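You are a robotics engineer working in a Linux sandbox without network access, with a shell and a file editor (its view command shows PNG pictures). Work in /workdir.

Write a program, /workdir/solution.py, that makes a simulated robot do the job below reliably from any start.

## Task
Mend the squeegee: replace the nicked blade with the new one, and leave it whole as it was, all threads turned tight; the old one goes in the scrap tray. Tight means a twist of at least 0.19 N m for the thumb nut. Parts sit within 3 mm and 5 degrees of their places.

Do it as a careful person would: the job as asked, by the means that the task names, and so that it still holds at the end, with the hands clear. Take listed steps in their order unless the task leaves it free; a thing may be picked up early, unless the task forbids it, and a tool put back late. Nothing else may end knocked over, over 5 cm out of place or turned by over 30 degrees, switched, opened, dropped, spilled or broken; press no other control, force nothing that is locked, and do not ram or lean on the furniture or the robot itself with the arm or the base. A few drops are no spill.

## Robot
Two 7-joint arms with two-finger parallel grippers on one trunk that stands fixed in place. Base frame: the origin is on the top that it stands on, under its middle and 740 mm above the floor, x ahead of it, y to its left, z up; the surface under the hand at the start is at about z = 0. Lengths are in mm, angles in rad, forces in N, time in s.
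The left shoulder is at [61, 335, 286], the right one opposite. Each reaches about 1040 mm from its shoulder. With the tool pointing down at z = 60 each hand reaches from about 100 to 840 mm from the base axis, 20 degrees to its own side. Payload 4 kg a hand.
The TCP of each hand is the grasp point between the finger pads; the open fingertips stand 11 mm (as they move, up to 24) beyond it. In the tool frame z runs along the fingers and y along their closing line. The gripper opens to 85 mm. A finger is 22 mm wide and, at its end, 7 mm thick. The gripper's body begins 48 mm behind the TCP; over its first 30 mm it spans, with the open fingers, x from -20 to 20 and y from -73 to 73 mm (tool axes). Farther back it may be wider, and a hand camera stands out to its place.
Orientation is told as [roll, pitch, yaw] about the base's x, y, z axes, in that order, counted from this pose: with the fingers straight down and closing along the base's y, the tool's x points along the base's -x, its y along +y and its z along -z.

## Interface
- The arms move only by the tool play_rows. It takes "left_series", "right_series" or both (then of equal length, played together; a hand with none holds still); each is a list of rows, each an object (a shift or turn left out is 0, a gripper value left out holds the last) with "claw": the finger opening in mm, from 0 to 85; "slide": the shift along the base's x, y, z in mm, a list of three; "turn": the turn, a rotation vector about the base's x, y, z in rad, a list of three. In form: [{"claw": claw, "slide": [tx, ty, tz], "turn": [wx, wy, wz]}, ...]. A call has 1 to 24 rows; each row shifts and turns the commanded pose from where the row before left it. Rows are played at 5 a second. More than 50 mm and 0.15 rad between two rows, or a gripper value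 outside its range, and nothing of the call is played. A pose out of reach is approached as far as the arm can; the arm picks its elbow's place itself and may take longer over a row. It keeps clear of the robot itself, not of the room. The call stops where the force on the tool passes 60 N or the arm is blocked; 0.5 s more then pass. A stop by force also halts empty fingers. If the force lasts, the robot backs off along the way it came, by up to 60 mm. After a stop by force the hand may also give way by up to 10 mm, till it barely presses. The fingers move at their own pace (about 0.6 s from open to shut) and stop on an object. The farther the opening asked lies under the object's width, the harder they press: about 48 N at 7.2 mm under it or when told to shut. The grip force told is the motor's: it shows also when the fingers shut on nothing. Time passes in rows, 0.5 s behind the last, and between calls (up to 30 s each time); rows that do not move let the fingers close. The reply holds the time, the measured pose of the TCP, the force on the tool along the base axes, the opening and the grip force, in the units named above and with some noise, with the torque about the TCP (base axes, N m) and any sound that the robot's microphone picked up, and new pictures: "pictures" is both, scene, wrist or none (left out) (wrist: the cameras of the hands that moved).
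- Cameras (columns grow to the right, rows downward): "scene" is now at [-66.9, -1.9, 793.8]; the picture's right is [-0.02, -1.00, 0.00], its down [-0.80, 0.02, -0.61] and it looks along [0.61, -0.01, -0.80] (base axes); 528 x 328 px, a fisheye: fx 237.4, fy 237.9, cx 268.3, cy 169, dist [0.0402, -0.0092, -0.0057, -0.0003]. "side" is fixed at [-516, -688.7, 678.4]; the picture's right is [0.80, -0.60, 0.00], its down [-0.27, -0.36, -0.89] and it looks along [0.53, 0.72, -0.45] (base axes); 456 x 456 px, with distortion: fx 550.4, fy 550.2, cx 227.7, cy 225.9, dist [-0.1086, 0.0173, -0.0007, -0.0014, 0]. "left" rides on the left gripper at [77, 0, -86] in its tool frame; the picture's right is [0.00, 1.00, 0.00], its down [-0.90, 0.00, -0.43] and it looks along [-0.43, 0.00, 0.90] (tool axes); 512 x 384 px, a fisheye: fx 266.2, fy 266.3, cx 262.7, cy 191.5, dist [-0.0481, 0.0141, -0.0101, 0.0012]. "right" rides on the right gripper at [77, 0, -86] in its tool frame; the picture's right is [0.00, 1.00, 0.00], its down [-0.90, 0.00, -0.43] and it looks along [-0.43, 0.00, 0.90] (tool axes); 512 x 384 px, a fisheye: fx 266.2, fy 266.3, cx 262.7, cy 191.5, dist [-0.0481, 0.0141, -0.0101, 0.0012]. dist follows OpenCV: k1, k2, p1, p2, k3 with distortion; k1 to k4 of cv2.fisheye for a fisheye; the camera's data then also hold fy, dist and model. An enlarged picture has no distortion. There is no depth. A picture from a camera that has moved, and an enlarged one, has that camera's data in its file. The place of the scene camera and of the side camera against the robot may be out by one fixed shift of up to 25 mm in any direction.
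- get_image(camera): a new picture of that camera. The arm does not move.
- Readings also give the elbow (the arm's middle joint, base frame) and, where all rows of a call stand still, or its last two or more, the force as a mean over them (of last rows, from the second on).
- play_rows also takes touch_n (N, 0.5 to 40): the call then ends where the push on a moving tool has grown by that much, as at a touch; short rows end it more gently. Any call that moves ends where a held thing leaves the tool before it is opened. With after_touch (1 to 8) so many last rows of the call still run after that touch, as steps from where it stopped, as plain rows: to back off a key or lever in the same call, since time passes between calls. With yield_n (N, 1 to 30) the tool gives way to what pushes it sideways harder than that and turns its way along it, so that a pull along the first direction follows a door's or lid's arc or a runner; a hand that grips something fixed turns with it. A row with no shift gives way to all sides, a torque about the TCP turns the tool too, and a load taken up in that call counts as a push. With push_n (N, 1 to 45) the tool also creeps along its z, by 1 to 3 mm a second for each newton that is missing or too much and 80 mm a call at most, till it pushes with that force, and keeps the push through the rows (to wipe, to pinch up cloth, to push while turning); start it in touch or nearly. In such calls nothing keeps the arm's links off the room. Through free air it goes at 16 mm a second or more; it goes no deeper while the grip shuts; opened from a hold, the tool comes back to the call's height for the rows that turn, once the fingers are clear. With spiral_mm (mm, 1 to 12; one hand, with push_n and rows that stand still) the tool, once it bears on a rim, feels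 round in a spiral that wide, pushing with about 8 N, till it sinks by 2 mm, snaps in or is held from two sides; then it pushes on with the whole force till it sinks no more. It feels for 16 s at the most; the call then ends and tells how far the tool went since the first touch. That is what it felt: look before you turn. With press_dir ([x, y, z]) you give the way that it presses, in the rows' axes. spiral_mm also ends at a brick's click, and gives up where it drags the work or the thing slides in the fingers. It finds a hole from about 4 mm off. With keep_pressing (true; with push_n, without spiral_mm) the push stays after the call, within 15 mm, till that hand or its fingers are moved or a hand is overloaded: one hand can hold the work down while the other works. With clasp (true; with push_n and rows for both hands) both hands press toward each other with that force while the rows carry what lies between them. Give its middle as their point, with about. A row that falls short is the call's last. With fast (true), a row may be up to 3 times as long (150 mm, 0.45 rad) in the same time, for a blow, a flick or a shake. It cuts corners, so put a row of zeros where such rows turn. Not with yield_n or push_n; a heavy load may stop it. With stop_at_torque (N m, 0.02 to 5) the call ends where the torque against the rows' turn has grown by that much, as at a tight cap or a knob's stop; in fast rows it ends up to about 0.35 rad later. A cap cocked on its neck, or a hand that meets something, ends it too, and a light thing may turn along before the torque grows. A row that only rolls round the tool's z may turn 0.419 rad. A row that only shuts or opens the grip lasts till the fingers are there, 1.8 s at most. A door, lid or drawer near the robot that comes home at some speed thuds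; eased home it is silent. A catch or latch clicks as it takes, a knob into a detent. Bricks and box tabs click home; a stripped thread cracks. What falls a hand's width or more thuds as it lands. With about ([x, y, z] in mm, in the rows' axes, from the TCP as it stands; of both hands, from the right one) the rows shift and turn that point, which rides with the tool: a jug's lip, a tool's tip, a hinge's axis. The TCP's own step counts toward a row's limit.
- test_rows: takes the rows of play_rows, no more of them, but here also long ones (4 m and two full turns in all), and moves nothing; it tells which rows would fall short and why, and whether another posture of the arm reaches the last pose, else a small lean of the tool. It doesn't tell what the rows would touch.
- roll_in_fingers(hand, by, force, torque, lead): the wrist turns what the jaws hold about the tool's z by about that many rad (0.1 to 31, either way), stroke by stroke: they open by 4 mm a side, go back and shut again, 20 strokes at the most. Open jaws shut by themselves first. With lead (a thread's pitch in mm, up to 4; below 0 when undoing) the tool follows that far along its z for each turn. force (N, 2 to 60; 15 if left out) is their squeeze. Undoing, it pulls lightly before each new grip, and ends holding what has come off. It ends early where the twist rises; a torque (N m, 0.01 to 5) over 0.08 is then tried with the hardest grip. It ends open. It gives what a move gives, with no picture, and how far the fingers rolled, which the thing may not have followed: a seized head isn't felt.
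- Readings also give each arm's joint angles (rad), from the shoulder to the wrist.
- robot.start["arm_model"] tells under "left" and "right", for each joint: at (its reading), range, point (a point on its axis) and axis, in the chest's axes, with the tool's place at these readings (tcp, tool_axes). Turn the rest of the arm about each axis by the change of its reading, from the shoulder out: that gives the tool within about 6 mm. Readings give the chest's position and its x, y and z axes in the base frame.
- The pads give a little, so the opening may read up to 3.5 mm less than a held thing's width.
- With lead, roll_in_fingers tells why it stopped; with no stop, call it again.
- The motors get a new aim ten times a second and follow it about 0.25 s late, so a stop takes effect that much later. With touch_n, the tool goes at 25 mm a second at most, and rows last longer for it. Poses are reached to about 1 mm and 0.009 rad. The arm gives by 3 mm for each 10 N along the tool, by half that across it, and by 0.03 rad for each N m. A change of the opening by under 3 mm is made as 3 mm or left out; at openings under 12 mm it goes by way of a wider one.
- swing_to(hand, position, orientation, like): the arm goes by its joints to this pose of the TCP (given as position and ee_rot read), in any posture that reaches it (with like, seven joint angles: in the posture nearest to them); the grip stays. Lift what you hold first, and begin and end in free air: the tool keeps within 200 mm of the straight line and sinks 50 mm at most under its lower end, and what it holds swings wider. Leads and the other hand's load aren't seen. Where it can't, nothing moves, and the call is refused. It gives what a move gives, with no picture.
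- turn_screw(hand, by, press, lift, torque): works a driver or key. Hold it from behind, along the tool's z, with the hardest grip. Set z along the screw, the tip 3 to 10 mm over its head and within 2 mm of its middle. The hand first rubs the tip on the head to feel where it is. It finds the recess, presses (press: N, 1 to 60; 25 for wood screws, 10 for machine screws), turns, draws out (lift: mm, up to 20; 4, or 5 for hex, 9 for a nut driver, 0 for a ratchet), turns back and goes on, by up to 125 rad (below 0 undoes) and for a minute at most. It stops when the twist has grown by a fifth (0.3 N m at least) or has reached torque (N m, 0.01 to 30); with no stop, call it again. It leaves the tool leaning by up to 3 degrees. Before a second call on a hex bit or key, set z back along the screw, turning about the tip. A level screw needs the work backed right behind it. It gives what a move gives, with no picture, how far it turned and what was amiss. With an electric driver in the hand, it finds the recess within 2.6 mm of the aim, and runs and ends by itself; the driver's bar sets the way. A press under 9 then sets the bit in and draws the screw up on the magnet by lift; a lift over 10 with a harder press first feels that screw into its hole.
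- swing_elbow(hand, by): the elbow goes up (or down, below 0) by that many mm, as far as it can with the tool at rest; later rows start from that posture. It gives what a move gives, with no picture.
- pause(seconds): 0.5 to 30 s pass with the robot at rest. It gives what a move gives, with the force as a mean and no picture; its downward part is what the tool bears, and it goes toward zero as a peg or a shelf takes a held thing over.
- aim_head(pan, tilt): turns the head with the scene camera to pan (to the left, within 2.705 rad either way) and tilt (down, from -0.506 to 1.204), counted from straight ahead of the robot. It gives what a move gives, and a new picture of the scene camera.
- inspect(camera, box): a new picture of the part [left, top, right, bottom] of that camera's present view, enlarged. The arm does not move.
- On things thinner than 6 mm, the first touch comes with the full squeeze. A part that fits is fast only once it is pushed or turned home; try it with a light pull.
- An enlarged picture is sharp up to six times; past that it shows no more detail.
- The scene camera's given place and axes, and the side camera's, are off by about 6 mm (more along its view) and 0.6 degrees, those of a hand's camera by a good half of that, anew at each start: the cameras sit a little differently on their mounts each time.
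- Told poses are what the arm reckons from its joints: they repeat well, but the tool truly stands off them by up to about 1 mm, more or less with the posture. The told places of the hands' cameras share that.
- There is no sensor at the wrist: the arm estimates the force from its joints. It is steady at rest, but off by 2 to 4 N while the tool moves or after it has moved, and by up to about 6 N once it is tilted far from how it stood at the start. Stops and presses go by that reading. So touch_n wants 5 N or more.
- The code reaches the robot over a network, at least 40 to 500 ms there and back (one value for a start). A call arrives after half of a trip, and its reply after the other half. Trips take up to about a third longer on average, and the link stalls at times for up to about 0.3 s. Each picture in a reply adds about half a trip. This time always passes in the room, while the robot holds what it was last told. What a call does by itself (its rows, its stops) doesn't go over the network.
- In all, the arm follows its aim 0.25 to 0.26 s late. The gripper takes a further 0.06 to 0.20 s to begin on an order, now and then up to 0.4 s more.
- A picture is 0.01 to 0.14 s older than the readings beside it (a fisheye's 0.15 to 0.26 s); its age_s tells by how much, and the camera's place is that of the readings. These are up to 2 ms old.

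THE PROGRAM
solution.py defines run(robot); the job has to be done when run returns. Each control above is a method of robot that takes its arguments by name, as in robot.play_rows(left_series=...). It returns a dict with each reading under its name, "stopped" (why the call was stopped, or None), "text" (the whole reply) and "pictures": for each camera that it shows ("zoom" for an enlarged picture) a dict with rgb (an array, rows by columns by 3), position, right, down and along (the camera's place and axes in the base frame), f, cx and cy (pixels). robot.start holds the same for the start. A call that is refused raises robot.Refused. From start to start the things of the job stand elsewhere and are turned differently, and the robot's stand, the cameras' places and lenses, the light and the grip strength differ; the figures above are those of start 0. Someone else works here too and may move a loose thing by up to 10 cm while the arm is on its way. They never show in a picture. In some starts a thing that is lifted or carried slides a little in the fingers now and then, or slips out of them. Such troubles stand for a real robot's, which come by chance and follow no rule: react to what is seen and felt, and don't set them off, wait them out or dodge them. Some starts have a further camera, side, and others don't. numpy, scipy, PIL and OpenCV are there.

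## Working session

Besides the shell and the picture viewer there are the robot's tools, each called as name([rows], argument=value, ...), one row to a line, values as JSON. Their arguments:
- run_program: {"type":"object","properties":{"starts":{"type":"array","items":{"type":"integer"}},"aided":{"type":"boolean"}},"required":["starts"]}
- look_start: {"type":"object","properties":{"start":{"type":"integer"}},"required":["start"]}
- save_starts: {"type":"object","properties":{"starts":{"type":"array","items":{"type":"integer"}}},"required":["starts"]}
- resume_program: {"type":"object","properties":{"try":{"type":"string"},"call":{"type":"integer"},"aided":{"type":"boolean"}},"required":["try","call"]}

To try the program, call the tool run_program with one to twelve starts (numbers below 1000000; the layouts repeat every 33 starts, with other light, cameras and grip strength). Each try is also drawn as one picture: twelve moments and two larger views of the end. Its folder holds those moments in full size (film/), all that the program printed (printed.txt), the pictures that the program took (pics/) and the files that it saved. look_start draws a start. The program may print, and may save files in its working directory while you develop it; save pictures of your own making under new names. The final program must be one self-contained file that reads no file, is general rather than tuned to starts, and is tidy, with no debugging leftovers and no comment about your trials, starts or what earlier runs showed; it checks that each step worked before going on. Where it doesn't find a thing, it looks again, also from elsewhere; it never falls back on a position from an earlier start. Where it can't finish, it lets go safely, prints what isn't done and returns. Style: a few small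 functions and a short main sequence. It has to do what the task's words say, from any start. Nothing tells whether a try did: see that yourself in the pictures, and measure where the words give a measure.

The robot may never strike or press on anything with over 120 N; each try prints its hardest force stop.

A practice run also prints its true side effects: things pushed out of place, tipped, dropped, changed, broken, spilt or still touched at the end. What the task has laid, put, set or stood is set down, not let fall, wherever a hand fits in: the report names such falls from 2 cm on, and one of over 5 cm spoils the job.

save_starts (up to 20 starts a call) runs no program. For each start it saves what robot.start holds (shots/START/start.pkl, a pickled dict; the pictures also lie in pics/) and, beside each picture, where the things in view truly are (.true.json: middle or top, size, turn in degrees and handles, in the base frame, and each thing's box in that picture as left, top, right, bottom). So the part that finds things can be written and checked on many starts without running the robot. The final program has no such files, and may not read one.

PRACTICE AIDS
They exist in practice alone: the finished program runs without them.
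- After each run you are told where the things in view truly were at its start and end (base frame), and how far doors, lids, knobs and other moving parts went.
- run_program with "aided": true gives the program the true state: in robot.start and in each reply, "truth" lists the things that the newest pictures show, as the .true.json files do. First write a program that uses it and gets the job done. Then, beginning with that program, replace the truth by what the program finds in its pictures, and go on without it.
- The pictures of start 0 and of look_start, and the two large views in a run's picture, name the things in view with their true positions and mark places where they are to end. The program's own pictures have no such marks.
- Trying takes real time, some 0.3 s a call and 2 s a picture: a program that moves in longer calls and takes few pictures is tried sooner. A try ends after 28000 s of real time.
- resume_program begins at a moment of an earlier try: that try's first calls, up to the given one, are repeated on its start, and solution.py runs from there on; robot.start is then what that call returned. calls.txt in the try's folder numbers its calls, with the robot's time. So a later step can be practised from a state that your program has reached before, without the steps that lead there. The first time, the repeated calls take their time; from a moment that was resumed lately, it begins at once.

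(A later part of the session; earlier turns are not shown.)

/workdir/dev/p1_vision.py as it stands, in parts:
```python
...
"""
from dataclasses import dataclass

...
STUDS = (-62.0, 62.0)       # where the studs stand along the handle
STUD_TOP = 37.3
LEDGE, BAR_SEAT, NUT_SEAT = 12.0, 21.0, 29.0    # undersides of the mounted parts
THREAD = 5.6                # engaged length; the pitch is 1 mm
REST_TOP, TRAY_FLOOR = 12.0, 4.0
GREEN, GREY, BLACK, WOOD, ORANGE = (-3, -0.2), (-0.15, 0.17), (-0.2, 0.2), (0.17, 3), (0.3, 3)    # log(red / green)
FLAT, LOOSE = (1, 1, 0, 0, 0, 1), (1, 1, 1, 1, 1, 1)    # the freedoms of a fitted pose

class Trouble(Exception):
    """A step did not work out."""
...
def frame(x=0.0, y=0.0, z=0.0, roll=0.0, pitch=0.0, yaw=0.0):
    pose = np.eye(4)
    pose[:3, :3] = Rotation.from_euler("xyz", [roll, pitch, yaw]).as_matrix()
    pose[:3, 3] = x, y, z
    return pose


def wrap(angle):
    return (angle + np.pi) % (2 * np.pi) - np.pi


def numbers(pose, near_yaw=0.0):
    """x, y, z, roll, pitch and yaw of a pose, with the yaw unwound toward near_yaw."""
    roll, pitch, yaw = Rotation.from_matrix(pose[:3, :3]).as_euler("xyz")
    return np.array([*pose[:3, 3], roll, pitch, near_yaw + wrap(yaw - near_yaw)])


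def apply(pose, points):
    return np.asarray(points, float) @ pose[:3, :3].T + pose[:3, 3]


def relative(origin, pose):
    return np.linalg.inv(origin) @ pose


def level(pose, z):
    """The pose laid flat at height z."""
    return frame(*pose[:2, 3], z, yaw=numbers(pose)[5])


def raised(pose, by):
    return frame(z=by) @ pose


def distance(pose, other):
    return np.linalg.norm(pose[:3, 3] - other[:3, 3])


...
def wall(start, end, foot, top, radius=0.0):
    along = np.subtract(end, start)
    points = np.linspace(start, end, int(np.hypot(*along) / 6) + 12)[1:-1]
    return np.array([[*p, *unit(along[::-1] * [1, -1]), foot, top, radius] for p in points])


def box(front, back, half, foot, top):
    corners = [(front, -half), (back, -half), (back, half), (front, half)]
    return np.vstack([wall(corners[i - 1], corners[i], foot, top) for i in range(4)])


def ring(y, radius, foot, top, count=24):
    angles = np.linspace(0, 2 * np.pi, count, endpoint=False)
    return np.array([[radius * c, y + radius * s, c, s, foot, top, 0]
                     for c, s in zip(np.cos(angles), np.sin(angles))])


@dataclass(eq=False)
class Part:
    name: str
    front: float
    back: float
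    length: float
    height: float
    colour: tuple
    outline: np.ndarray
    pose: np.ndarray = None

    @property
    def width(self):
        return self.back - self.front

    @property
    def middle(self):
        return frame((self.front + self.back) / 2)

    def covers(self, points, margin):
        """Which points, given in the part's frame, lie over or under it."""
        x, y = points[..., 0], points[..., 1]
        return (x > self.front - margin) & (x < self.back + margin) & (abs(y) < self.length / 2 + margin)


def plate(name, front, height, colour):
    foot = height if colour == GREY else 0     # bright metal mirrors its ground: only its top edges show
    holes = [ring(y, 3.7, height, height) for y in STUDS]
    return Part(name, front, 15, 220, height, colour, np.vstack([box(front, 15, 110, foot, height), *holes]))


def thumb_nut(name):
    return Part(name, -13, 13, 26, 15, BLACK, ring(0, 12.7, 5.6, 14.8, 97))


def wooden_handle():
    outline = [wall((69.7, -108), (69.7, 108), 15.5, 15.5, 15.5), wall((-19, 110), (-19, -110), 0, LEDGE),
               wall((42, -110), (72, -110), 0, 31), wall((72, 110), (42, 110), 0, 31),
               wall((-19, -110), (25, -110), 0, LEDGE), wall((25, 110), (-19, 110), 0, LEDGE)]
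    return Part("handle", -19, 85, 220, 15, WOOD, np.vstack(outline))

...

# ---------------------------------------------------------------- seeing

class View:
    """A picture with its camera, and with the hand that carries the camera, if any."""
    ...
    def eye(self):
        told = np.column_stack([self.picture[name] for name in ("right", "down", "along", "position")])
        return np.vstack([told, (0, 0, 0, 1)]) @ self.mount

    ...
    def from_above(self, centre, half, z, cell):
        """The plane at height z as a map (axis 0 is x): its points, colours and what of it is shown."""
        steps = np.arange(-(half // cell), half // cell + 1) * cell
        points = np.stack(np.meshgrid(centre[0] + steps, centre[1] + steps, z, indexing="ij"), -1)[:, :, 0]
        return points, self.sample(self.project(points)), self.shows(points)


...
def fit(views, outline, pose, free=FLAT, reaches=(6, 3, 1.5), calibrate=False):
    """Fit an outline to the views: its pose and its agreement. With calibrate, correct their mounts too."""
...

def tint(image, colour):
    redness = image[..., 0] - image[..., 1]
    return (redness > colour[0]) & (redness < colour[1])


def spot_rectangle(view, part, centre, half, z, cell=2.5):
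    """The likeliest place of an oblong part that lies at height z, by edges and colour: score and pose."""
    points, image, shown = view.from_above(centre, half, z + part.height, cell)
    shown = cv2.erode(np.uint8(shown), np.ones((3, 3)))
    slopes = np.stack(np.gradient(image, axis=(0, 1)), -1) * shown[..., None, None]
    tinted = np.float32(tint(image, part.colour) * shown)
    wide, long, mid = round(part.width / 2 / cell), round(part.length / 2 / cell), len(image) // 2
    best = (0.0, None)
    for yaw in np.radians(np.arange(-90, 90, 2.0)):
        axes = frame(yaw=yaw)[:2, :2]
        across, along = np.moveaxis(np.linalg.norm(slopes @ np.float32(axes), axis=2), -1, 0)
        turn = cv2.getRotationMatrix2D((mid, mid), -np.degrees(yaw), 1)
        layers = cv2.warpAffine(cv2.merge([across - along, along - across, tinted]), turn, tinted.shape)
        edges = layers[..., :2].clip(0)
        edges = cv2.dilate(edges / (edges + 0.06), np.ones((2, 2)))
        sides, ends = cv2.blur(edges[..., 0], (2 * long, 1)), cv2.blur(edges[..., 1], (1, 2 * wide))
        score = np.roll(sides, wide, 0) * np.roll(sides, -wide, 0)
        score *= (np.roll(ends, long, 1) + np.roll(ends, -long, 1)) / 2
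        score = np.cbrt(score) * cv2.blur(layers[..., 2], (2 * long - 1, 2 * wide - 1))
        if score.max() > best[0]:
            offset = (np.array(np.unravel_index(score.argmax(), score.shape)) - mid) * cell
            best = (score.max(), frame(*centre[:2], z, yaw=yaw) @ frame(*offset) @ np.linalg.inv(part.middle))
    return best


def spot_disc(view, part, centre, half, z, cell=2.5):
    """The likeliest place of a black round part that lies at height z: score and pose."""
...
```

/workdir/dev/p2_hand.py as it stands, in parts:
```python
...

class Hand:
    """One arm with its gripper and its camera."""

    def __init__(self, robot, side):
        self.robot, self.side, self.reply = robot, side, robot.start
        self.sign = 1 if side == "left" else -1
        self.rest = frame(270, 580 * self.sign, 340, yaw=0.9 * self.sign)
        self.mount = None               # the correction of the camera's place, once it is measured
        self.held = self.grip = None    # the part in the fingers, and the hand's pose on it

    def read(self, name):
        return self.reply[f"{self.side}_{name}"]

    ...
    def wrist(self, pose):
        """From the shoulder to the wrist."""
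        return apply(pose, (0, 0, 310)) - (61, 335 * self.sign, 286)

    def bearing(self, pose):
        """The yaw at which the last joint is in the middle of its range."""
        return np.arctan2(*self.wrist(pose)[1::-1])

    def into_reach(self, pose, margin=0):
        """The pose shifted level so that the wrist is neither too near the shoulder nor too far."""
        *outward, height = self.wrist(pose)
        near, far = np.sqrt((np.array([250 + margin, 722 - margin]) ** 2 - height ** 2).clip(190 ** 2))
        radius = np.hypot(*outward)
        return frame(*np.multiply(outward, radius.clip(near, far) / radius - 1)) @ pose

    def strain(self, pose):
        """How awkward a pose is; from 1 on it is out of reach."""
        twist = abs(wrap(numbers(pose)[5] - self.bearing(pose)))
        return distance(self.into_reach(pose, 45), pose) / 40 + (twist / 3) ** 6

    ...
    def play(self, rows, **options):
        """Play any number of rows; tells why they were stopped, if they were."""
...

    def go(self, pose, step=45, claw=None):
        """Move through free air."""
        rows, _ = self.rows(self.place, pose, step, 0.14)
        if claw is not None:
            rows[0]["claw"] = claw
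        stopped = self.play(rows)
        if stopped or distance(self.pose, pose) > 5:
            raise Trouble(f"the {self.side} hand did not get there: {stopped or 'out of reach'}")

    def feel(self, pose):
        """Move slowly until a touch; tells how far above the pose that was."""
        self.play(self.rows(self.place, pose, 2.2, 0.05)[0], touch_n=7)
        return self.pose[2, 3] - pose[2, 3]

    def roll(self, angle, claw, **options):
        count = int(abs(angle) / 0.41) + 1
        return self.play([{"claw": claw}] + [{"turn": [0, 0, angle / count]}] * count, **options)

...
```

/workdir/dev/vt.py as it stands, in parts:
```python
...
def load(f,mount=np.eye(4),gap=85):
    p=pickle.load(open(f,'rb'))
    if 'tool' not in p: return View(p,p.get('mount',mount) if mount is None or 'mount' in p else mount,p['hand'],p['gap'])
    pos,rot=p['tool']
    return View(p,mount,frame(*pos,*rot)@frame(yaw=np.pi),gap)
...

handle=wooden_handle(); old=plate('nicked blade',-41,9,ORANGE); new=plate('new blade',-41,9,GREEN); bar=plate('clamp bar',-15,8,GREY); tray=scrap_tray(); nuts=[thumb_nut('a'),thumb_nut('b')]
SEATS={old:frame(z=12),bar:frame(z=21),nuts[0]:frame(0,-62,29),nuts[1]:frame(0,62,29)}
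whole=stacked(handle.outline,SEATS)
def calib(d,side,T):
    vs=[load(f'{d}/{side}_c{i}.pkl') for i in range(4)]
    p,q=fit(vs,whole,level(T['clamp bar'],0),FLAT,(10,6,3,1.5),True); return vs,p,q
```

View /workdir/v/a.png

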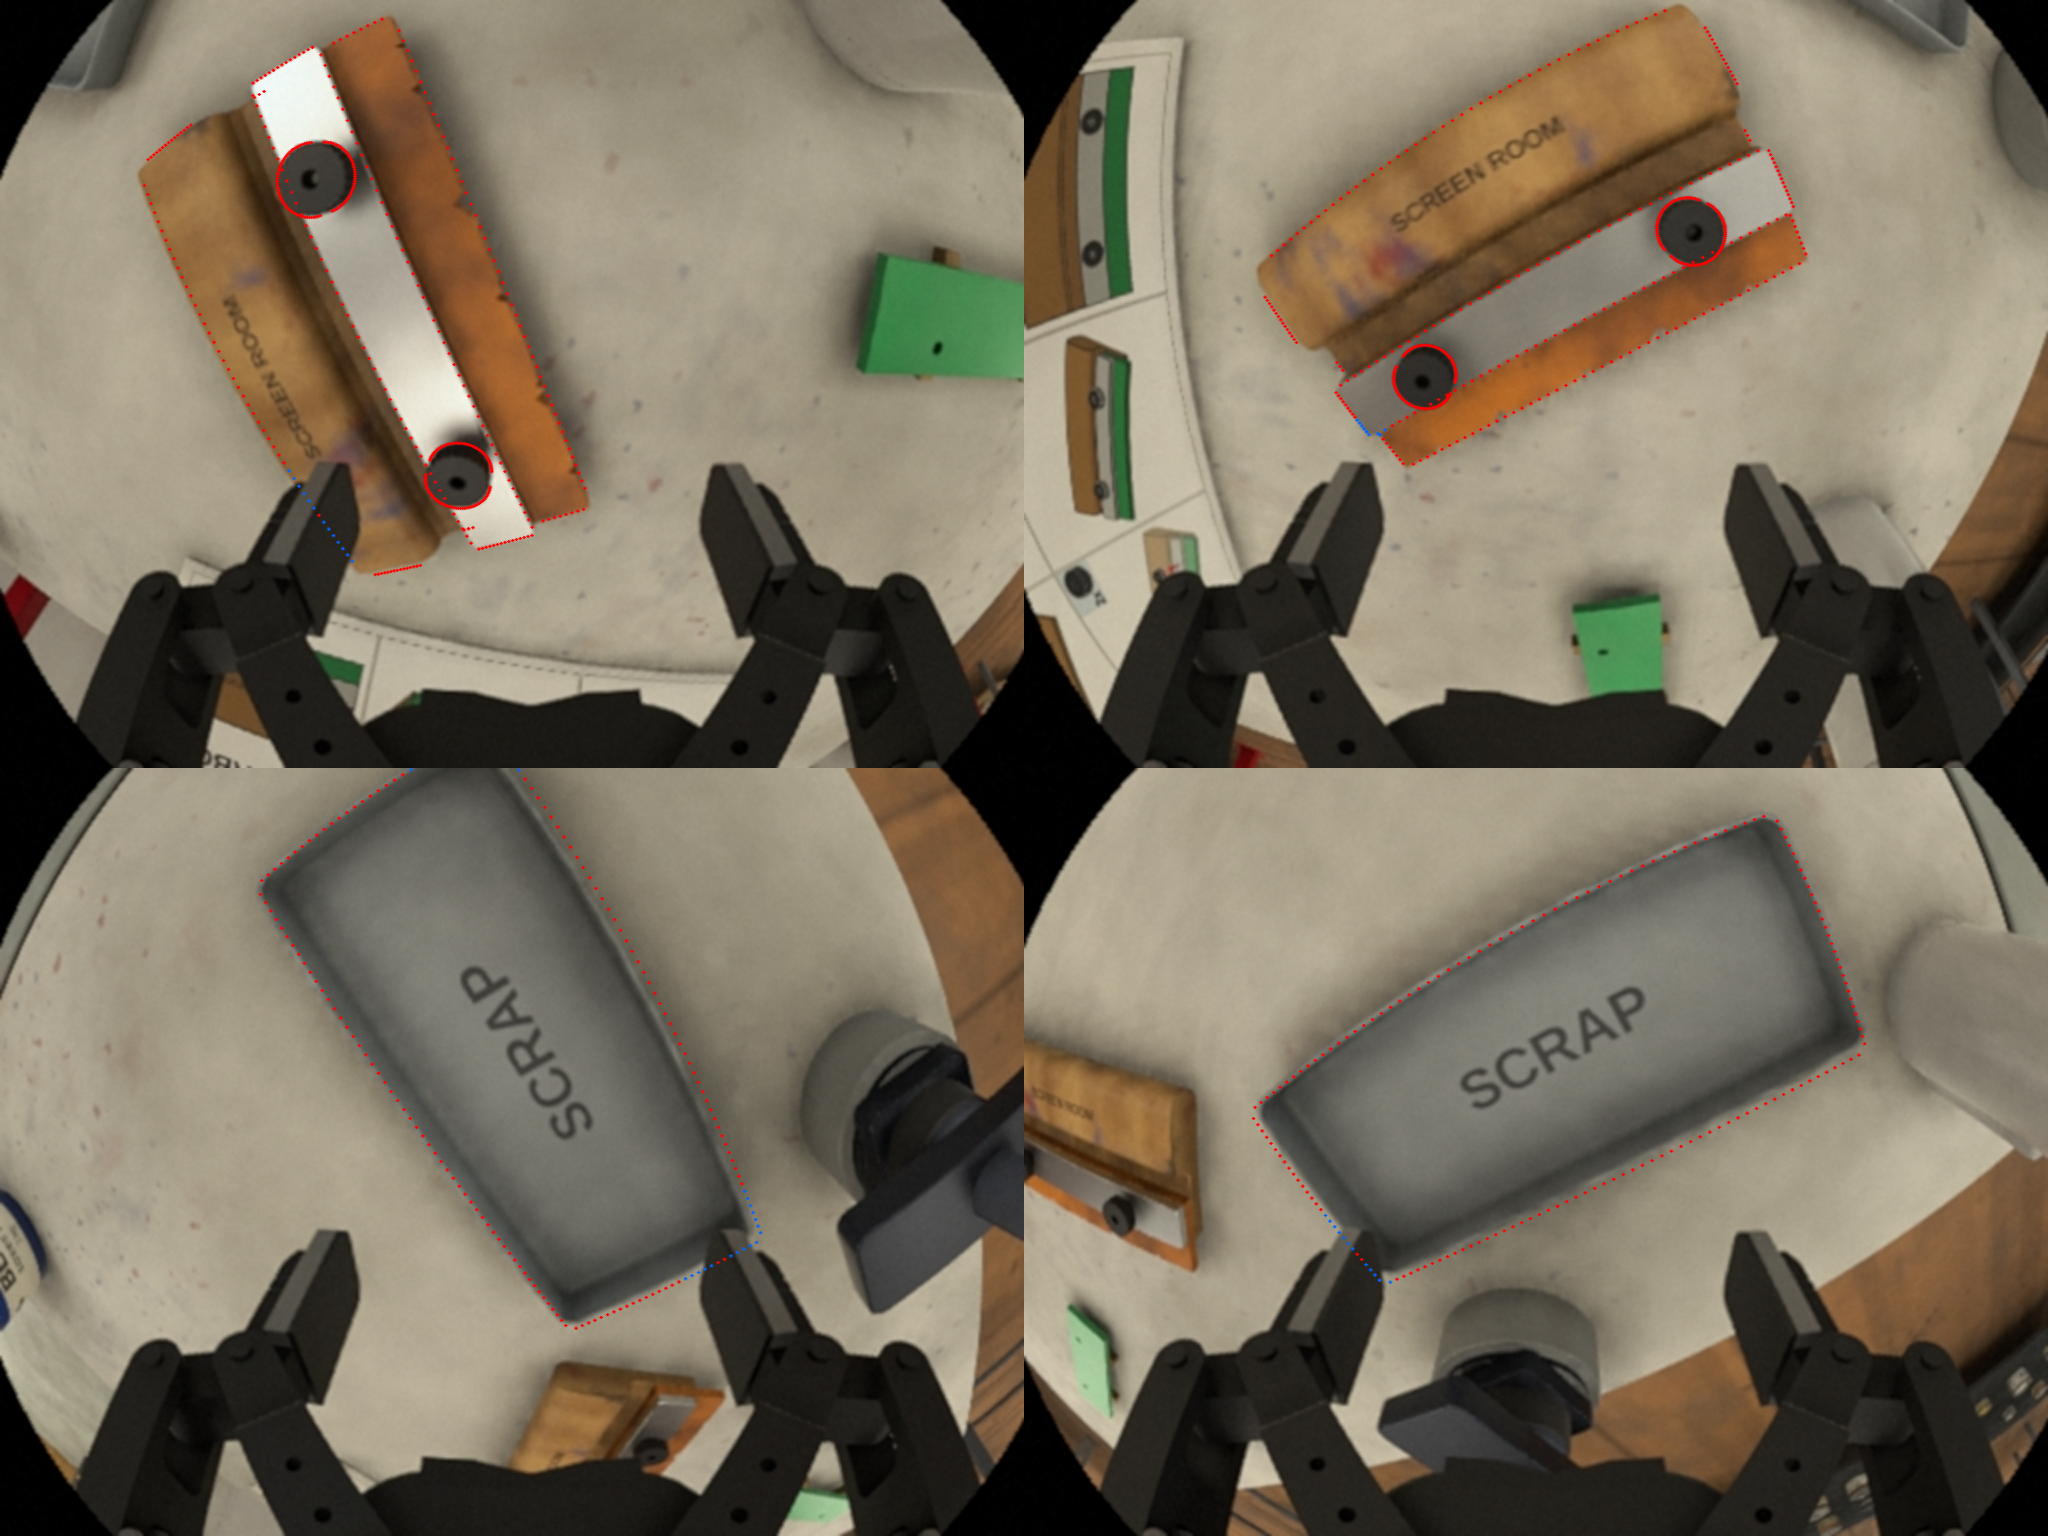

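```bash
cd /workdir && python3 - <<'E'
s=open('/workdir/dev/p1_vision.py').read()
a=s.index('@dataclass'); b=s.index('# ---------------------------------------------------------------- seeing')
s=s[:a]+'''@dataclass(eq=False)
class Part:
    name: str
    front: float
    back: float
    length: float
    height: float
    colour: tuple
    walls: np.ndarray
    free: tuple
    seat: np.ndarray = None     # its place on the handle
    pose: np.ndarray = None     # where it was last seen or put
    load: list = field(default_factory=list)    # what is mounted on it, from the bottom up

    @property
    def width(self):
        return self.back - self.front

    @property
    def round(self):
        return self.width == self.length

    @property
    def middle(self):
        return frame((self.front + self.back) / 2)

    @property
    def half_turn(self):
        return frame(self.front + self.back, yaw=np.pi)

    @property
    def face(self):
        """The uppermost plate of its load, or the part itself."""
        return [self, *(part for part in self.load if not part.round)][-1]

    @property
    def outline(self):
        outline = self.walls
        for part in self.load:
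            x, y, z = part.seat[:3, 3]
            uncovered = ~part.covers(outline[:, :2] - (x, y), 1)
            outline = np.vstack([outline[uncovered], part.walls + (x, y, 0, 0, z, z, 0)])
        return outline

    def covers(self, points, margin):
        """Which points, given in the part's frame, lie over or under it."""
        x, y = points[..., 0], points[..., 1]
        return (x > self.front - margin) & (x < self.back + margin) & (abs(y) < self.length / 2 + margin)


def plate(name, front, height, colour, seat):
    foot = height if colour == GREY else 0     # bright metal mirrors its ground: only its top edges show
    walls = [box(front, 15, 110, foot, height), *(ring(y, 3.7, height, height) for y in STUDS)]
    return Part(name, front, 15, 220, height, colour, np.vstack(walls), LOOSE, frame(z=seat))


def thumb_nut(name, stud):
    return Part(name, -13, 13, 26, 15, BLACK, ring(0, 12.7, 5.6, 14.8, 97), UPRIGHT, frame(0, stud, NUT_SEAT))


def wooden_handle():
    walls = [wall((69.7, -108), (69.7, 108), 15.5, 15.5, 15.5), wall((-19, 110), (-19, -110), 0, LEDGE),
             wall((42, -110), (72, -110), 0, 31), wall((72, 110), (42, 110), 0, 31),
             wall((-19, -110), (15, -110), 0, LEDGE), wall((15, 110), (-19, 110), 0, LEDGE),
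             *(ring(y, 2.8, LEDGE, 36.5) for y in STUDS)]
    return Part("handle", -19, 85, 220, 15, WOOD, np.vstack(walls), FLAT)


def scrap_tray():
    return Part("scrap tray", -55, 55, 264, 30, GREY, box(-54.5, 54.5, 132, 30, 30), FLAT)


'''+s[b:]
s=s.replace("import dataclass","import dataclass, field")
s=s.replace("FLAT, LOOSE = (1, 1, 0, 0, 0, 1), (1, 1, 1, 1, 1, 1)    # the freedoms of a fitted pose",
"""# The freedoms of a fitted pose: x, y, z, roll, pitch, yaw.
FLAT, UPRIGHT, GRIPPED, LOOSE = (1, 1, 0, 0, 0, 1), (1, 1, 1, 0, 0, 0), (1, 1, 1, 1, 0, 1), (1, 1, 1, 1, 1, 1)""")
s+='''

def spot(view, part, centre, half, cell=2.5):
    """The likeliest place of any part around centre: score and pose. It may be the wrong way round."""
    if part.round:
        return spot_disc(view, part, centre, half, 0, cell)
    if part.load:
        score, pose = spot_rectangle(view, part.face, centre, half, part.face.seat[2, 3], cell)
        return score, level(pose, 0)
    heights = (0,) if part.free == FLAT else (0, 12, 26)
    return max((spot_rectangle(view, part, centre, half, z, cell) for z in heights), key=lambda found: found[0])
'''
s=s.replace("best = (0.0, None)","best = (0.0, frame(*centre))")
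open('/workdir/dev/p1_vision.py','w').write(s)
v=open('/workdir/dev/vt.py').read()
a=v.index("handle=wooden"); b=v.index("def calib")
v=v[:a]+'''handle=wooden_handle(); old=plate('nicked blade',-41,9,ORANGE,12); new=plate('new blade',-41,9,GREEN,12); bar=plate('clamp bar',-15,8,GREY,21); tray=scrap_tray(); nuts=[thumb_nut('a',-62),thumb_nut('b',62)]
handle.load=[old,bar,*nuts]; whole=handle.outline
'''+v[b:]
open('/workdir/dev/vt.py','w').write(v)

s=open('/workdir/dev/p2_hand.py').read()
a=s.index("    def roll(self")
s=s[:a]+'''    def reaches(self, *poses):
        """Whether the arm can pass through these poses without meeting the robot itself."""
        rows, place = [], self.place
        for pose in poses:
            leg, place = self.rows(place, pose, 110, 0.8)
            rows += leg
        try:
            return "every row is in reach" in self.robot.test_rows(**{f"{self.side}_series": rows})["text"]
        except self.robot.Refused:
            return False

    def look(self):
        """A picture at rest. A held part is measured in it, since it may have slid."""
        self.reply = self.robot.pause(seconds=0.5)
        picture = self.robot.get_image(camera=self.side)["pictures"][self.side]
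        view = View(picture, np.eye(4) if self.mount is None else self.mount, self.pose, self.read("finger_gap"))
        if part := self.held:
            part.pose = self.pose @ np.linalg.inv(self.grip)
            confirm(view, part, FLAT if part.round else GRIPPED)
            self.grip, view.screen = relative(part.pose, self.pose), part
        return view

    def look_down(self, pose, height, yaw=0.0, aside=0.0):
        """Open the fingers and take a picture from above the pose, or from as near as the arm gets."""
        above = frame(*pose[:2, 3], height)
        stance = self.into_reach(above @ frame(yaw=self.bearing(above) + yaw) @ frame(-15, aside), 15)
        self.go(stance, claw=85, within=150)
        return self.look()

    def rise(self, to=110):
        if self.pose[2, 3] < to - 25:
            self.go(raised(self.pose, to - self.pose[2, 3]), 20, within=50)

    def pick(self, part, grip):
        """Take the part and lift it straight up to the carrying height."""
        self.go(raised(part.pose @ grip, 55), claw=part.width + 10)
        confirm(self.look(), part)
        self.go(raised(part.pose @ grip, 20), 15)
        if self.feel(part.pose @ grip) > 3:
            raise Trouble(f"something is in the fingers' way at the {part.name}")
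        self.held, self.grip = part, relative(part.pose, self.pose)
        self.play([{"claw": part.width - 7}, {}])
        self.go(raised(self.pose, max(CARRY - part.pose[2, 3], 12)), 4)

    def lower(self, goal):
        """Bring the held part down on the goal; tells how far above it the part has landed."""
        self.go(level(goal, CARRY) @ self.grip, 15)
        self.go(level(goal, STUD_TOP + 3) @ self.grip, 3)
        return self.feel(raised(goal @ self.grip, -5)) - 5

    def release(self):
        part, self.held = self.held, None
        part.pose = self.pose @ np.linalg.inv(self.grip)
        self.play([{"slide": [0, 0, 2.5]}, {"claw": part.width + 10}])
        self.rise()

    def park(self):
        self.rise(200)
        self.go(self.rest, within=150)
'''
s=s.replace("def go(self, pose, step=45, claw=None):","def go(self, pose, step=45, claw=None, within=6):").replace("distance(self.pose, pose) > 5:","distance(self.pose, pose) > within:")
s=s.replace("frame(270, 580 * self.sign, 340, yaw=0.9 * self.sign)","frame(250, 700 * self.sign, 320, yaw=1.1 * self.sign)")
open('/workdir/dev/p2_hand.py','w').write(s)
s=open('/workdir/dev/p1_vision.py').read()
s=s.replace('''def tint(''','''def confirm(view, part, free=FLAT):
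    """Refine the pose of a part that should be about where it is thought to be."""
    pose, agreed = fit([view], part.outline, part.pose, free)
    if agreed < 0.5:
        raise Trouble(f"the {part.name} is not where it should be")
    part.pose = pose


def tint(''')
open('/workdir/dev/p1_vision.py','w').write(s)
E
cat > dev/p3_job.py <<'E'


# ---------------------------------------------------------------- the work

class Bench:
    """The hands and the things on the table. One hand works while the other rests."""

    def __init__(self, robot):
        self.robot = robot
        self.hands = [Hand(robot, "left"), Hand(robot, "right")]
        self.hand = self.hands[0]
        self.handle, self.tray = wooden_handle(), scrap_tray()
        self.old_blade = plate("nicked blade", -41, 9, ORANGE, LEDGE)
        self.new_blade = plate("new blade", -41, 9, GREEN, LEDGE)
        self.bar = plate("clamp bar", -15, 8, GREY, BAR_SEAT)
        self.nuts = [thumb_nut("first nut", STUDS[0]), thumb_nut("second nut", STUDS[1])]
        self.handle.load = [self.old_blade, self.bar, *self.nuts]
        self.parts = [self.handle, self.tray, self.new_blade, *self.handle.load]
        self.table = self.clutter = None

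    def use(self, hand):
        if hand is not self.hand:
            self.hand.park()
            self.hand = hand
        return hand

    def effort(self, hand, *poses):
        return max(hand.strain(pose) for pose in poses) + 0.15 * (hand is not self.hand)

    def hand_for(self, pose):
        low = frame(*pose[:2, 3], TURNING)
        return min(self.hands, key=lambda hand: self.effort(hand, low @ frame(yaw=hand.bearing(low))))

    # ------------------------------------------------------------ finding

    def overview(self):
        self.hand.park()
        return View(self.robot.aim_head(pan=0, tilt=1.15)["pictures"]["scene"])

    def guesses(self, part):
        """Where to look for a part: its last place, where the head sees it, then all over the table."""
        if part.pose is not None:
            yield part.pose
        _, glimpse = spot(self.overview(), part, MIDDLE, 720, 4)
        yield glimpse
        grid = [frame(x, y) for x in (200, 360) for y in (-480, -240, 0, 240, 480)]
        yield from sorted(grid, key=lambda place: distance(place, glimpse if part.pose is None else part.pose))

    def locate(self, part, hand=None):
        for guess in self.guesses(part):
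            view = self.use(hand or self.hand_for(guess)).look_down(guess, 260)
            score, pose = spot(view, part, guess[:2, 3], part.length / 2 + 140)
            if score > 0.3 and self.measure(part, pose):
                return
        raise Trouble(f"the {part.name} is nowhere to be seen")

    def measure(self, part, pose):
        """Fit the part to close views, which also calibrate a camera that is new to the work."""
        hand, calibrate = self.hand, self.hand.mount is None
        stances = [(-2.2, -50), (-0.8, 0), (0.8, 0), (2.2, 50)] if calibrate else [(-0.8, 0), (0.8, 0)]
        views = [hand.look_down(pose @ part.face.middle, 90 + part.length / 4, *stance) for stance in stances]
        ways = [pose] if part.round else [pose, pose @ part.face.half_turn]
        fits = [fit(views, part.outline, way, part.free, (10, 6, 3, 1.5), calibrate) for way in ways]
        former = np.zeros(3) if part.pose is None else part.pose[:3, 0]
        pose, _ = max(fits, key=lambda found: found[1] + 0.04 * found[0][:3, 0] @ former)
        pose, agreed = fit(views, part.outline, pose, part.free, (3, 1.5), calibrate)
        if agreed > 0.55:
            part.pose = pose if pose[2, 2] < np.cos(0.06) else level(pose, pose[2, 3])
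            hand.mount = views[0].mount
        return agreed > 0.55

    def survey(self):
        """Find the things, calibrate the hands' cameras and map the bare table."""
        for hand in self.hands:
            hand.rise(345)
            hand.park()
        head = self.overview()
        for hand in self.hands:
            self.locate(self.handle, hand)
        self.locate(self.tray)
        self.locate(self.new_blade)
        errors = [(spot(head, part, part.pose[:2, 3], 190)[1] @ part.face.middle - part.pose @ part.face.middle)[:2, 3]
                  for part in (self.handle, self.tray, self.new_blade)]
        points, image, _ = head.from_above(MIDDLE, 640, 0, CELL)
        self.table, self.clutter = points - [*np.median(errors, axis=0), 0], clutter(image)

    def free_places(self, part):
        """Poses on the bare table with room for the part and the fingers, the handiest first."""
        taken = self.clutter.copy()
        for other in self.parts:
            if other is not self.hand.held and other not in self.handle.load:
                taken |= other.covers(apply(np.linalg.inv(other.pose), self.table), 22 * (other is self.handle) + 5)
        room = cv2.distanceTransform(np.uint8(~taken), cv2.DIST_L2, 5) * CELL
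        x, y, _ = np.moveaxis(self.table, -1, 0)
        remote = np.linalg.norm(self.table - self.handle.pose[:3, 3], axis=-1) + abs(y) / 2
        remote += 10 * abs(x - x.clip(140, 440))
        places = []
        for turn in (0,) if part.round else np.linspace(-1.5, 1.5, 11):
            heading = frame(yaw=numbers(self.handle.pose if part.round else part.pose)[5] + turn)
            spine = np.outer(np.linspace(-0.5, 0.5, 9), heading[:2, 1]) * (part.length - part.width)
            least = np.min([np.roll(room, step, (0, 1)) for step in np.round(spine / CELL).astype(int)], axis=0)
            cost = (remote + 50 * abs(turn) + 15 * (part.width / 2 + 40 - least).clip(0))[::4, ::4].ravel()
            places += [(cost[i], frame(*self.table[::4, ::4].reshape(-1, 3)[i]) @ heading) for i in cost.argsort()[:40]]
        return [pose @ np.linalg.inv(part.middle) for _, pose in sorted(places, key=lambda place: place[0])[:80]]

    # ------------------------------------------------------------ carrying

    def take(self, part, goals):
        """Pick the part up with a grip that serves one of the goals too; gives that goal, or None."""
        grips = [(abs(lean), part.middle @ frame(z=1.5 + 11 * abs(np.sin(lean)), pitch=lean, yaw=yaw)
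                  @ frame(z=fingertip(part.width))) for yaw in (-np.pi / 2, np.pi / 2) for lean in LEANS]
        plans = [(self.effort(hand, part.pose @ grip, goal @ grip), lean + rank / 50, hand, grip, goal)
                 for hand in self.hands for lean, grip in grips if hand.strain(part.pose @ grip) < 1
                 for rank, goal in enumerate(goals)]
        plans = sorted((plan for plan in plans if plan[0] < 1.1), key=lambda plan: plan[0] + plan[1]
                       + abs(plan[2].yaw(plan[4] @ plan[3]) - plan[2].yaw(part.pose @ plan[3])) ** 2 / 8)
        for _, _, hand, grip, goal in plans[:40]:
            way = [level(part.pose, CARRY), part.pose, level(part.pose, CARRY), level(goal, CARRY), goal]
            if self.use(hand).reaches(*(pose @ grip for pose in way)):
                hand.pick(part, grip)
                return goal

    def set_down(self, goal, tolerance=4):
        part = self.hand.held
        if self.hand.lower(goal) > tolerance:
            raise Trouble(f"the {part.name} does not go down to its place")
        self.hand.release()

    def set_aside(self, part):
        goal = self.take(part, self.free_places(part))
        if goal is None:
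            raise Trouble(f"the {part.name} is out of reach")
        self.came_off(part)
        self.set_down(goal)

    def came_off(self, part):
        if part in self.handle.load:
            self.handle.load.remove(part)
            confirm(self.hand.look(), self.handle)

    def bring(self, part, host, seats):
        """Put the part on one of its seats on the host, by way of the table where no one grip serves."""
        while (goal := self.take(part, [host.pose @ seat for seat in seats])) is None:
            self.set_aside(part)
            self.locate(part)
        seat, hand = relative(host.pose, goal), self.hand
        self.came_off(part)
        beside = level(goal, CARRY) @ frame(-40 * (host is self.handle and not part.round)) @ hand.grip
        hand.go(hand.into_reach(beside, 10), 15, within=40)
        confirm(hand.look(), host)
        self.set_down(host.pose @ seat, 1.5 if part.round else 4)

    # ------------------------------------------------------------ screwing

    def standoff(self, nut):
        """How far the nut stands over its seat."""
        self.use(self.hand_for(nut.pose))
        if not self.measure(nut, nut.pose):
            raise Trouble(f"the {nut.name} is not on its stud")
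        return nut.pose[2, 3] - NUT_SEAT

    def strokes(self, nut, turns, **options):
        hand, way = self.hand, np.sign(turns)
        above = frame(*nut.pose[:2, 3], TURNING)
        start = above @ frame(yaw=hand.bearing(above) - way * 2.2)
        hand.go(raised(start, 25), claw=36)
        forth, back = [{"turn": [0, 0, 0.4 * way]}] * 11, [{"turn": [0, 0, -0.4 * way]}] * 11
        for _ in range(int(abs(turns) * 2 * np.pi / 4.4) + 1):
            hand.go(start, 6)
            if hand.play([{"claw": 18}, *forth, {"claw": 36}, *back], push_n=10, **options):
                return True

    def unscrew(self, nut):
        self.strokes(nut, THREAD + 1 - self.standoff(nut))
        self.hand.rise()
        if self.standoff(nut) < THREAD - 1:
            raise Trouble(f"the {nut.name} is still on its thread")

    def tighten(self, nut):
        stopped = self.strokes(nut, -self.standoff(nut) - 2, stop_at_torque=0.3)
        self.hand.reply = self.robot.pause(seconds=0.5)
        self.hand.play([{"slide": [0, 0, 3], "claw": 36}, {}, {}, {}])
        self.hand.rise()
        if self.standoff(nut) > 0.8 or not stopped:
            raise Trouble(f"the {nut.name} is not tight")

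    # ------------------------------------------------------------ the steps

    def find(self, part):
        if part in self.handle.load:
            self.locate(self.handle)
            part.pose = self.handle.pose @ part.seat
        else:
            self.locate(part)

    def take_off(self, part):
        self.find(part)
        if part.round and part in self.handle.load:
            self.unscrew(part)
        self.set_aside(part)

    def scrap(self, part):
        self.locate(self.tray)
        self.find(part)
        seat = raised(np.linalg.inv(part.middle), TRAY_FLOOR)
        self.bring(part, self.tray, [seat, seat @ part.half_turn])

    def mount(self, part):
        if part not in self.handle.load:
            self.locate(self.handle)
            self.locate(part)
            seat = raised(part.seat, THREAD * part.round)
            self.bring(part, self.handle, [seat] if part is self.new_blade else [seat, seat @ part.half_turn])
            self.handle.load.append(part)
        if part.round:
            self.tighten(part)

    def let_go(self):
        hand = self.hand
        if hand.held:
            hand.release()
        hand.play([{"claw": min(85, hand.read("finger_gap") + 6)}])
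        hand.rise()

    def attempt(self, step, *parts):
        for _ in range(2):
            try:
                step(*parts)
                return True
            except Trouble as trouble:
                print(f"{trouble}; trying again")
                self.let_go()
        return False


def run(robot):
    bench = Bench(robot)
    steps = [(bench.survey,),
             *((bench.take_off, part) for part in (*bench.nuts, bench.bar)),
             (bench.scrap, bench.old_blade),
             *((bench.mount, part) for part in (bench.new_blade, bench.bar, *bench.nuts))]
    while steps and bench.attempt(*steps[0]):
        steps.pop(0)
    bench.hand.park()
    for step, *parts in steps:
        print("Not done:", step.__name__.replace("_", " "), *(part.name for part in parts))
E
python3 - <<'E'
s=open('/workdir/dev/p1_vision.py').read()
s=s.replace("REST_TOP, TRAY_FLOOR = 12.0, 4.0\n","""TRAY_FLOOR = 4.0
CARRY = 46.0                # the height of a carried part's underside
TURNING = 57.0              # the height of the TCP while it turns a nut
LEANS = (0, -0.15, 0.15, -0.3, 0.3, -0.45, 0.42, -0.6)     # of a hand about its closing line
MIDDLE, CELL = (280.0, 0.0), 4.0                            # of the map of the table
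""")
s+='''

def clutter(image):
    """Where a map of the table shows anything but its bare top."""
    slope = np.linalg.norm(np.gradient(image.mean(-1), axis=(0, 1)), axis=0)
    quarter = len(image) * 3 // 8
    unlike = image - np.median(image[quarter:-quarter, quarter:-quarter], axis=(0, 1))
    return (slope > 0.035) | (np.ptp(unlike, axis=-1) > 0.15)
'''
open('/workdir/dev/p1_vision.py','w').write(s)
s=open('/workdir/dev/p2_hand.py').read()
s=s.replace('''class Hand:''','''def fingertip(gap):
    """How far the fingertips stand beyond the TCP at this opening."""
    return np.sqrt(57.15 ** 2 - (gap / 2 - 6.2) ** 2) - 33.15


class Hand:''')
s=s.replace('''    def into_reach''','''    def yaw(self, pose):
        return numbers(pose, self.bearing(pose))[5]

    def into_reach''')
s=s.replace("twist = abs(wrap(numbers(pose)[5] - self.bearing(pose)))","twist = self.yaw(pose) - self.bearing(pose)")
open('/workdir/dev/p2_hand.py','w').write(s)
E
cat > /tmp/t3.py <<'E'
import sys; sys.path.insert(0,'/workdir/dev')
from vt import *
o=[]
for d in sorted(glob.glob('/workdir/runs/013_*')):
    hv=load(d+'/head.pkl'); P,im,sh=hv.from_above(MIDDLE,640,0,CELL); c=clutter(im)
    a=(np.exp(im)-20).clip(0,255).astype(np.uint8)[:,:,::-1].copy(); a[c]=a[c]//2+np.uint8([0,0,120]); o.append(cv2.resize(a[::-1,::-1][40:250],None,fx=1.6,fy=1.6))
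o.append(o[0]*0)
cv2.imwrite('/workdir/v/a.png',np.vstack([np.hstack(o[i:i+3]) for i in(0,3,6)]))
E
python3 /tmp/t3.py
```

```text
(no output)
```

View /workdir/v/a.png

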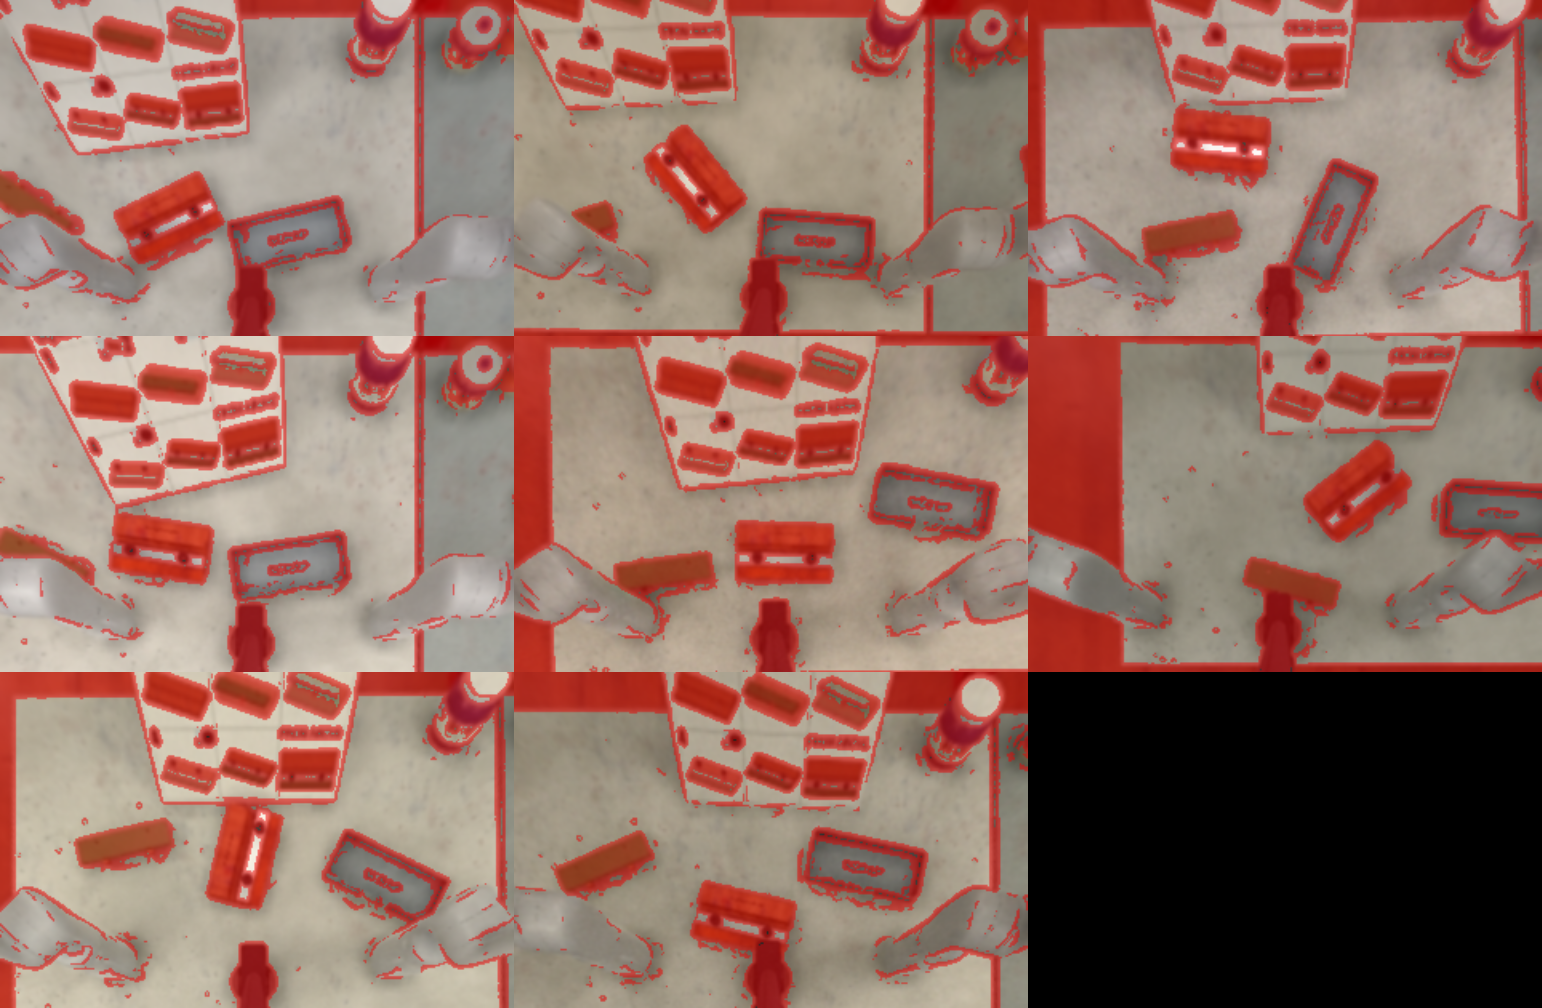

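```bash
cd /workdir && python3 - <<'E'
s=open('/workdir/dev/p3_job.py').read()
s=s.replace('''        taken = self.clutter.copy()
''','''        x, y, _ = np.moveaxis(self.table, -1, 0)
        taken = self.clutter | (np.hypot(x - SHOULDER[0], abs(y) - SHOULDER[1]) < 110)
''').replace('''        x, y, _ = np.moveaxis(self.table, -1, 0)
        remote =''','''        remote =''')
open('/workdir/dev/p3_job.py','w').write(s)
s=open('/workdir/dev/p2_hand.py').read()
s=s.replace("(61, 335 * self.sign, 286)","np.multiply(SHOULDER, (1, self.sign, 1))")
open('/workdir/dev/p2_hand.py','w').write(s)
s=open('/workdir/dev/p1_vision.py').read()
s=s.replace("TRAY_FLOOR = 4.0\n","TRAY_FLOOR = 4.0\nSHOULDER = (61.0, 335.0, 286.0)     # the left one\n")
open('/workdir/dev/p1_vision.py','w').write(s)
E
cat > dev/p9_debug.py <<'E'


# ================= practice only =================
import pickle, traceback, time as _time
np.set_printoptions(precision=1, suppress=True, linewidth=220)
_LOG=open('log.txt','w'); _S={'n':0,'t':0,'truth':{},'calls':0}
def _N(p):
    n=numbers(p); n[3:]=np.degrees(n[3:]); return '['+' '.join('%.1f'%v for v in n)+']'
def _fmt(a):
    if isinstance(a,Part): return a.name
    if isinstance(a,Hand): return a.side
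    if isinstance(a,View): return getattr(a,'tag','view')
    if isinstance(a,np.ndarray): return _N(a) if a.shape==(4,4) else ('' if a.size>6 else str(a))
    if isinstance(a,(list,tuple)): return '('+','.join(_fmt(x) for x in a)+')' if len(a)<=4 else ''
    if isinstance(a,(float,np.floating)): return '%.2f'%a
    return getattr(a,'__name__',str(a))
def log(*a): print('%4d %6.1f'%(_S['calls'],_S['t']),*a,file=_LOG,flush=True)
def _trace(owner,name,before=False):
    f=getattr(owner,name) if owner else globals()[name]
    def g(*a,**k):
        args=' '.join(_fmt(x) for x in a if not isinstance(x,Bench))
        if before: log('>>',name,args)
        t=_time.process_time()
        try: r=f(*a,**k)
        except Trouble as e:
            if not getattr(e,'seen',0): log('!!! TROUBLE',name,e); e.seen=1
            raise
        t=_time.process_time()-t
        if not before: log('  ',name,args,'->',_fmt(r),'(%.1fs)'%t if t>1.5 else '')
        return r
    g.__name__=name; g.__doc__=f.__doc__
    setattr(owner,name,g) if owner else globals().__setitem__(name,g)
for _n in('fit','spot'): _trace(None,_n)
for _n in('feel','reaches','lower'): _trace(Hand,_n)
for _n in('pick','release','park'): _trace(Hand,_n,True)
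for _n,_f in list(vars(Bench).items()):
    if callable(_f) and _n[0]!='_' and _n not in('use','effort','hand_for','guesses','plans'): _trace(Bench,_n,_n not in('standoff','take','measure','free_places'))
_vi=View.__init__
def _view(s,*a,**k):
    _vi(s,*a,**k); _S['n']+=1; s.tag='v%03d'%_S['n']
    p=dict(s.picture); p.update(hand=s.hand,gap=s.gap,mount=s.mount); pickle.dump(p,open(s.tag+'.pkl','wb'))
View.__init__=_view
class _Robot:
    def __init__(s,r): s.r=r; s.start=r.start; s.Refused=r.Refused; s.note(r.start)
    def note(s,rep):
        _S['t']=rep.get('time',_S['t']); ch=[]
        for t in rep.get('truth') or []:
            if 'centre' in t and t['name'] in('squeegee handle','clamp bar','thumb nut','nicked blade','new blade','blade rest','scrap tray','leaflet'):
                d='%s %d,%d,%d y%d t%d'%(t['name'],*t['centre'],t['yaw']+90,t['tilt']); h=_S['truth'].setdefault(t['name'],[])
                if d not in h[-(6 if 'nut' in d else 1):]: h.append(d); ch.append(d)
        if ch: log('      TRUE','; '.join(ch))
    def __getattr__(s,name):
        f=getattr(s.r,name)
        def g(**k):
            rep=f(**k); _S['calls']+=1; _S['t']=rep.get('time',_S['t'])
            if name=='play_rows':
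                h=_S['h']='left' if 'left_series' in k else 'right'; o={a:b for a,b in k.items() if 'series' not in a}
                log('        .',h[0],len(k[h+'_series']),o or '',rep[h+'_position'],rep[h+'_ee_rot'],'F',rep[h+'_force'],'Tz',rep[h+'_wrist_torque'][2],'gap',rep[h+'_finger_gap'],rep[h+'_grasp_force'],'j',np.array(rep[h+'_joint angles'])[[0,1,2,6]],rep['stopped'] or '')
            if name=='pause' and 'h' in _S and rep[_S['h']+'_finger_gap']<28: log('        pause F',rep[_S['h']+'_force'],'T',rep[_S['h']+'_wrist_torque'])
            x={a:b for a,b in rep.items() if a not in s.start and a!='truth' and 'mean' not in a and 'every row' not in a}
            if x: log('      EXTRA',name,str(x)[:330])
            s.note(rep); return rep
        return g
_run=run
def run(robot):
    try: (globals().get('experiment') or _run)(_Robot(robot))
    except Exception: traceback.print_exc(file=_LOG); _LOG.flush(); raise
E
cat > dev/mk.sh <<'E'
#!/bin/sh
cd /workdir; cat dev/p1_vision.py dev/p2_hand.py dev/p3_job.py "$@" > solution.py; python3 -m py_compile solution.py
E
chmod +x dev/mk.sh; dev/mk.sh dev/p9_debug.py; df -h /workdir | tail -1
```

```text
/dev/vda        252G  2.0G   80G   3% /
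```

run_program(starts=[7], aided=true)

```text
start 7: the program ran to its end; ended at 1216 s after 439 calls; force stops 0; side effects: none; picture: runs/014_start7/film.png
truly, at the start (base frame, mm): squeegee handle middle [349.0, -9.0, 18.0], turned -60.0 degrees; new blade middle [334.0, 253.0, 17.0], turned -101.0 degrees; clamp bar middle [321.0, -25.0, 25.0], turned -61.0 degrees; thumb nut middle [290.0, 29.0, 36.0], turned -60.0 degrees; thumb nut middle [351.0, -79.0, 36.0], turned -60.0 degrees; nicked blade middle [309.0, -32.0, 16.0], turned -60.0 degrees; scrap top [230.0, -377.0, 4.0], turned -116.0 degrees; blade rest middle [334.0, 253.0, 6.0], turned -101.0 degrees; leaflet middle [599.0, -102.0, 133.0], turned -91.0 degrees; scrap tray middle [230.0, -377.0, 15.0], turned -116.0 degrees
truly, at the end (base frame, mm): squeegee handle middle [353.0, -11.0, 18.0], turned -60.0 degrees; new blade middle [313.0, -34.0, 16.0], turned -60.0 degrees; clamp bar middle [325.0, -27.0, 25.0], turned -60.0 degrees; thumb nut middle [316.0, 33.0, 25.0], turned -61.0 degrees; thumb nut middle [355.0, -81.0, 37.0], turned 172.0 degrees; nicked blade middle [231.0, -378.0, 9.0], turned -116.0 degrees; scrap top [230.0, -377.0, 4.0], turned -116.0 degrees; headland piece middle [233.0, -925.0, 12.0], turned -73.0 degrees; cloud piece middle [344.0, -933.0, 12.0], turned -78.0 degrees; scrap tray middle [230.0, -377.0, 15.0], turned -116.0 degrees
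the handle is not where it should be; trying again
the left hand did not get there: out of reach; trying again
Not done: mount second nut
```

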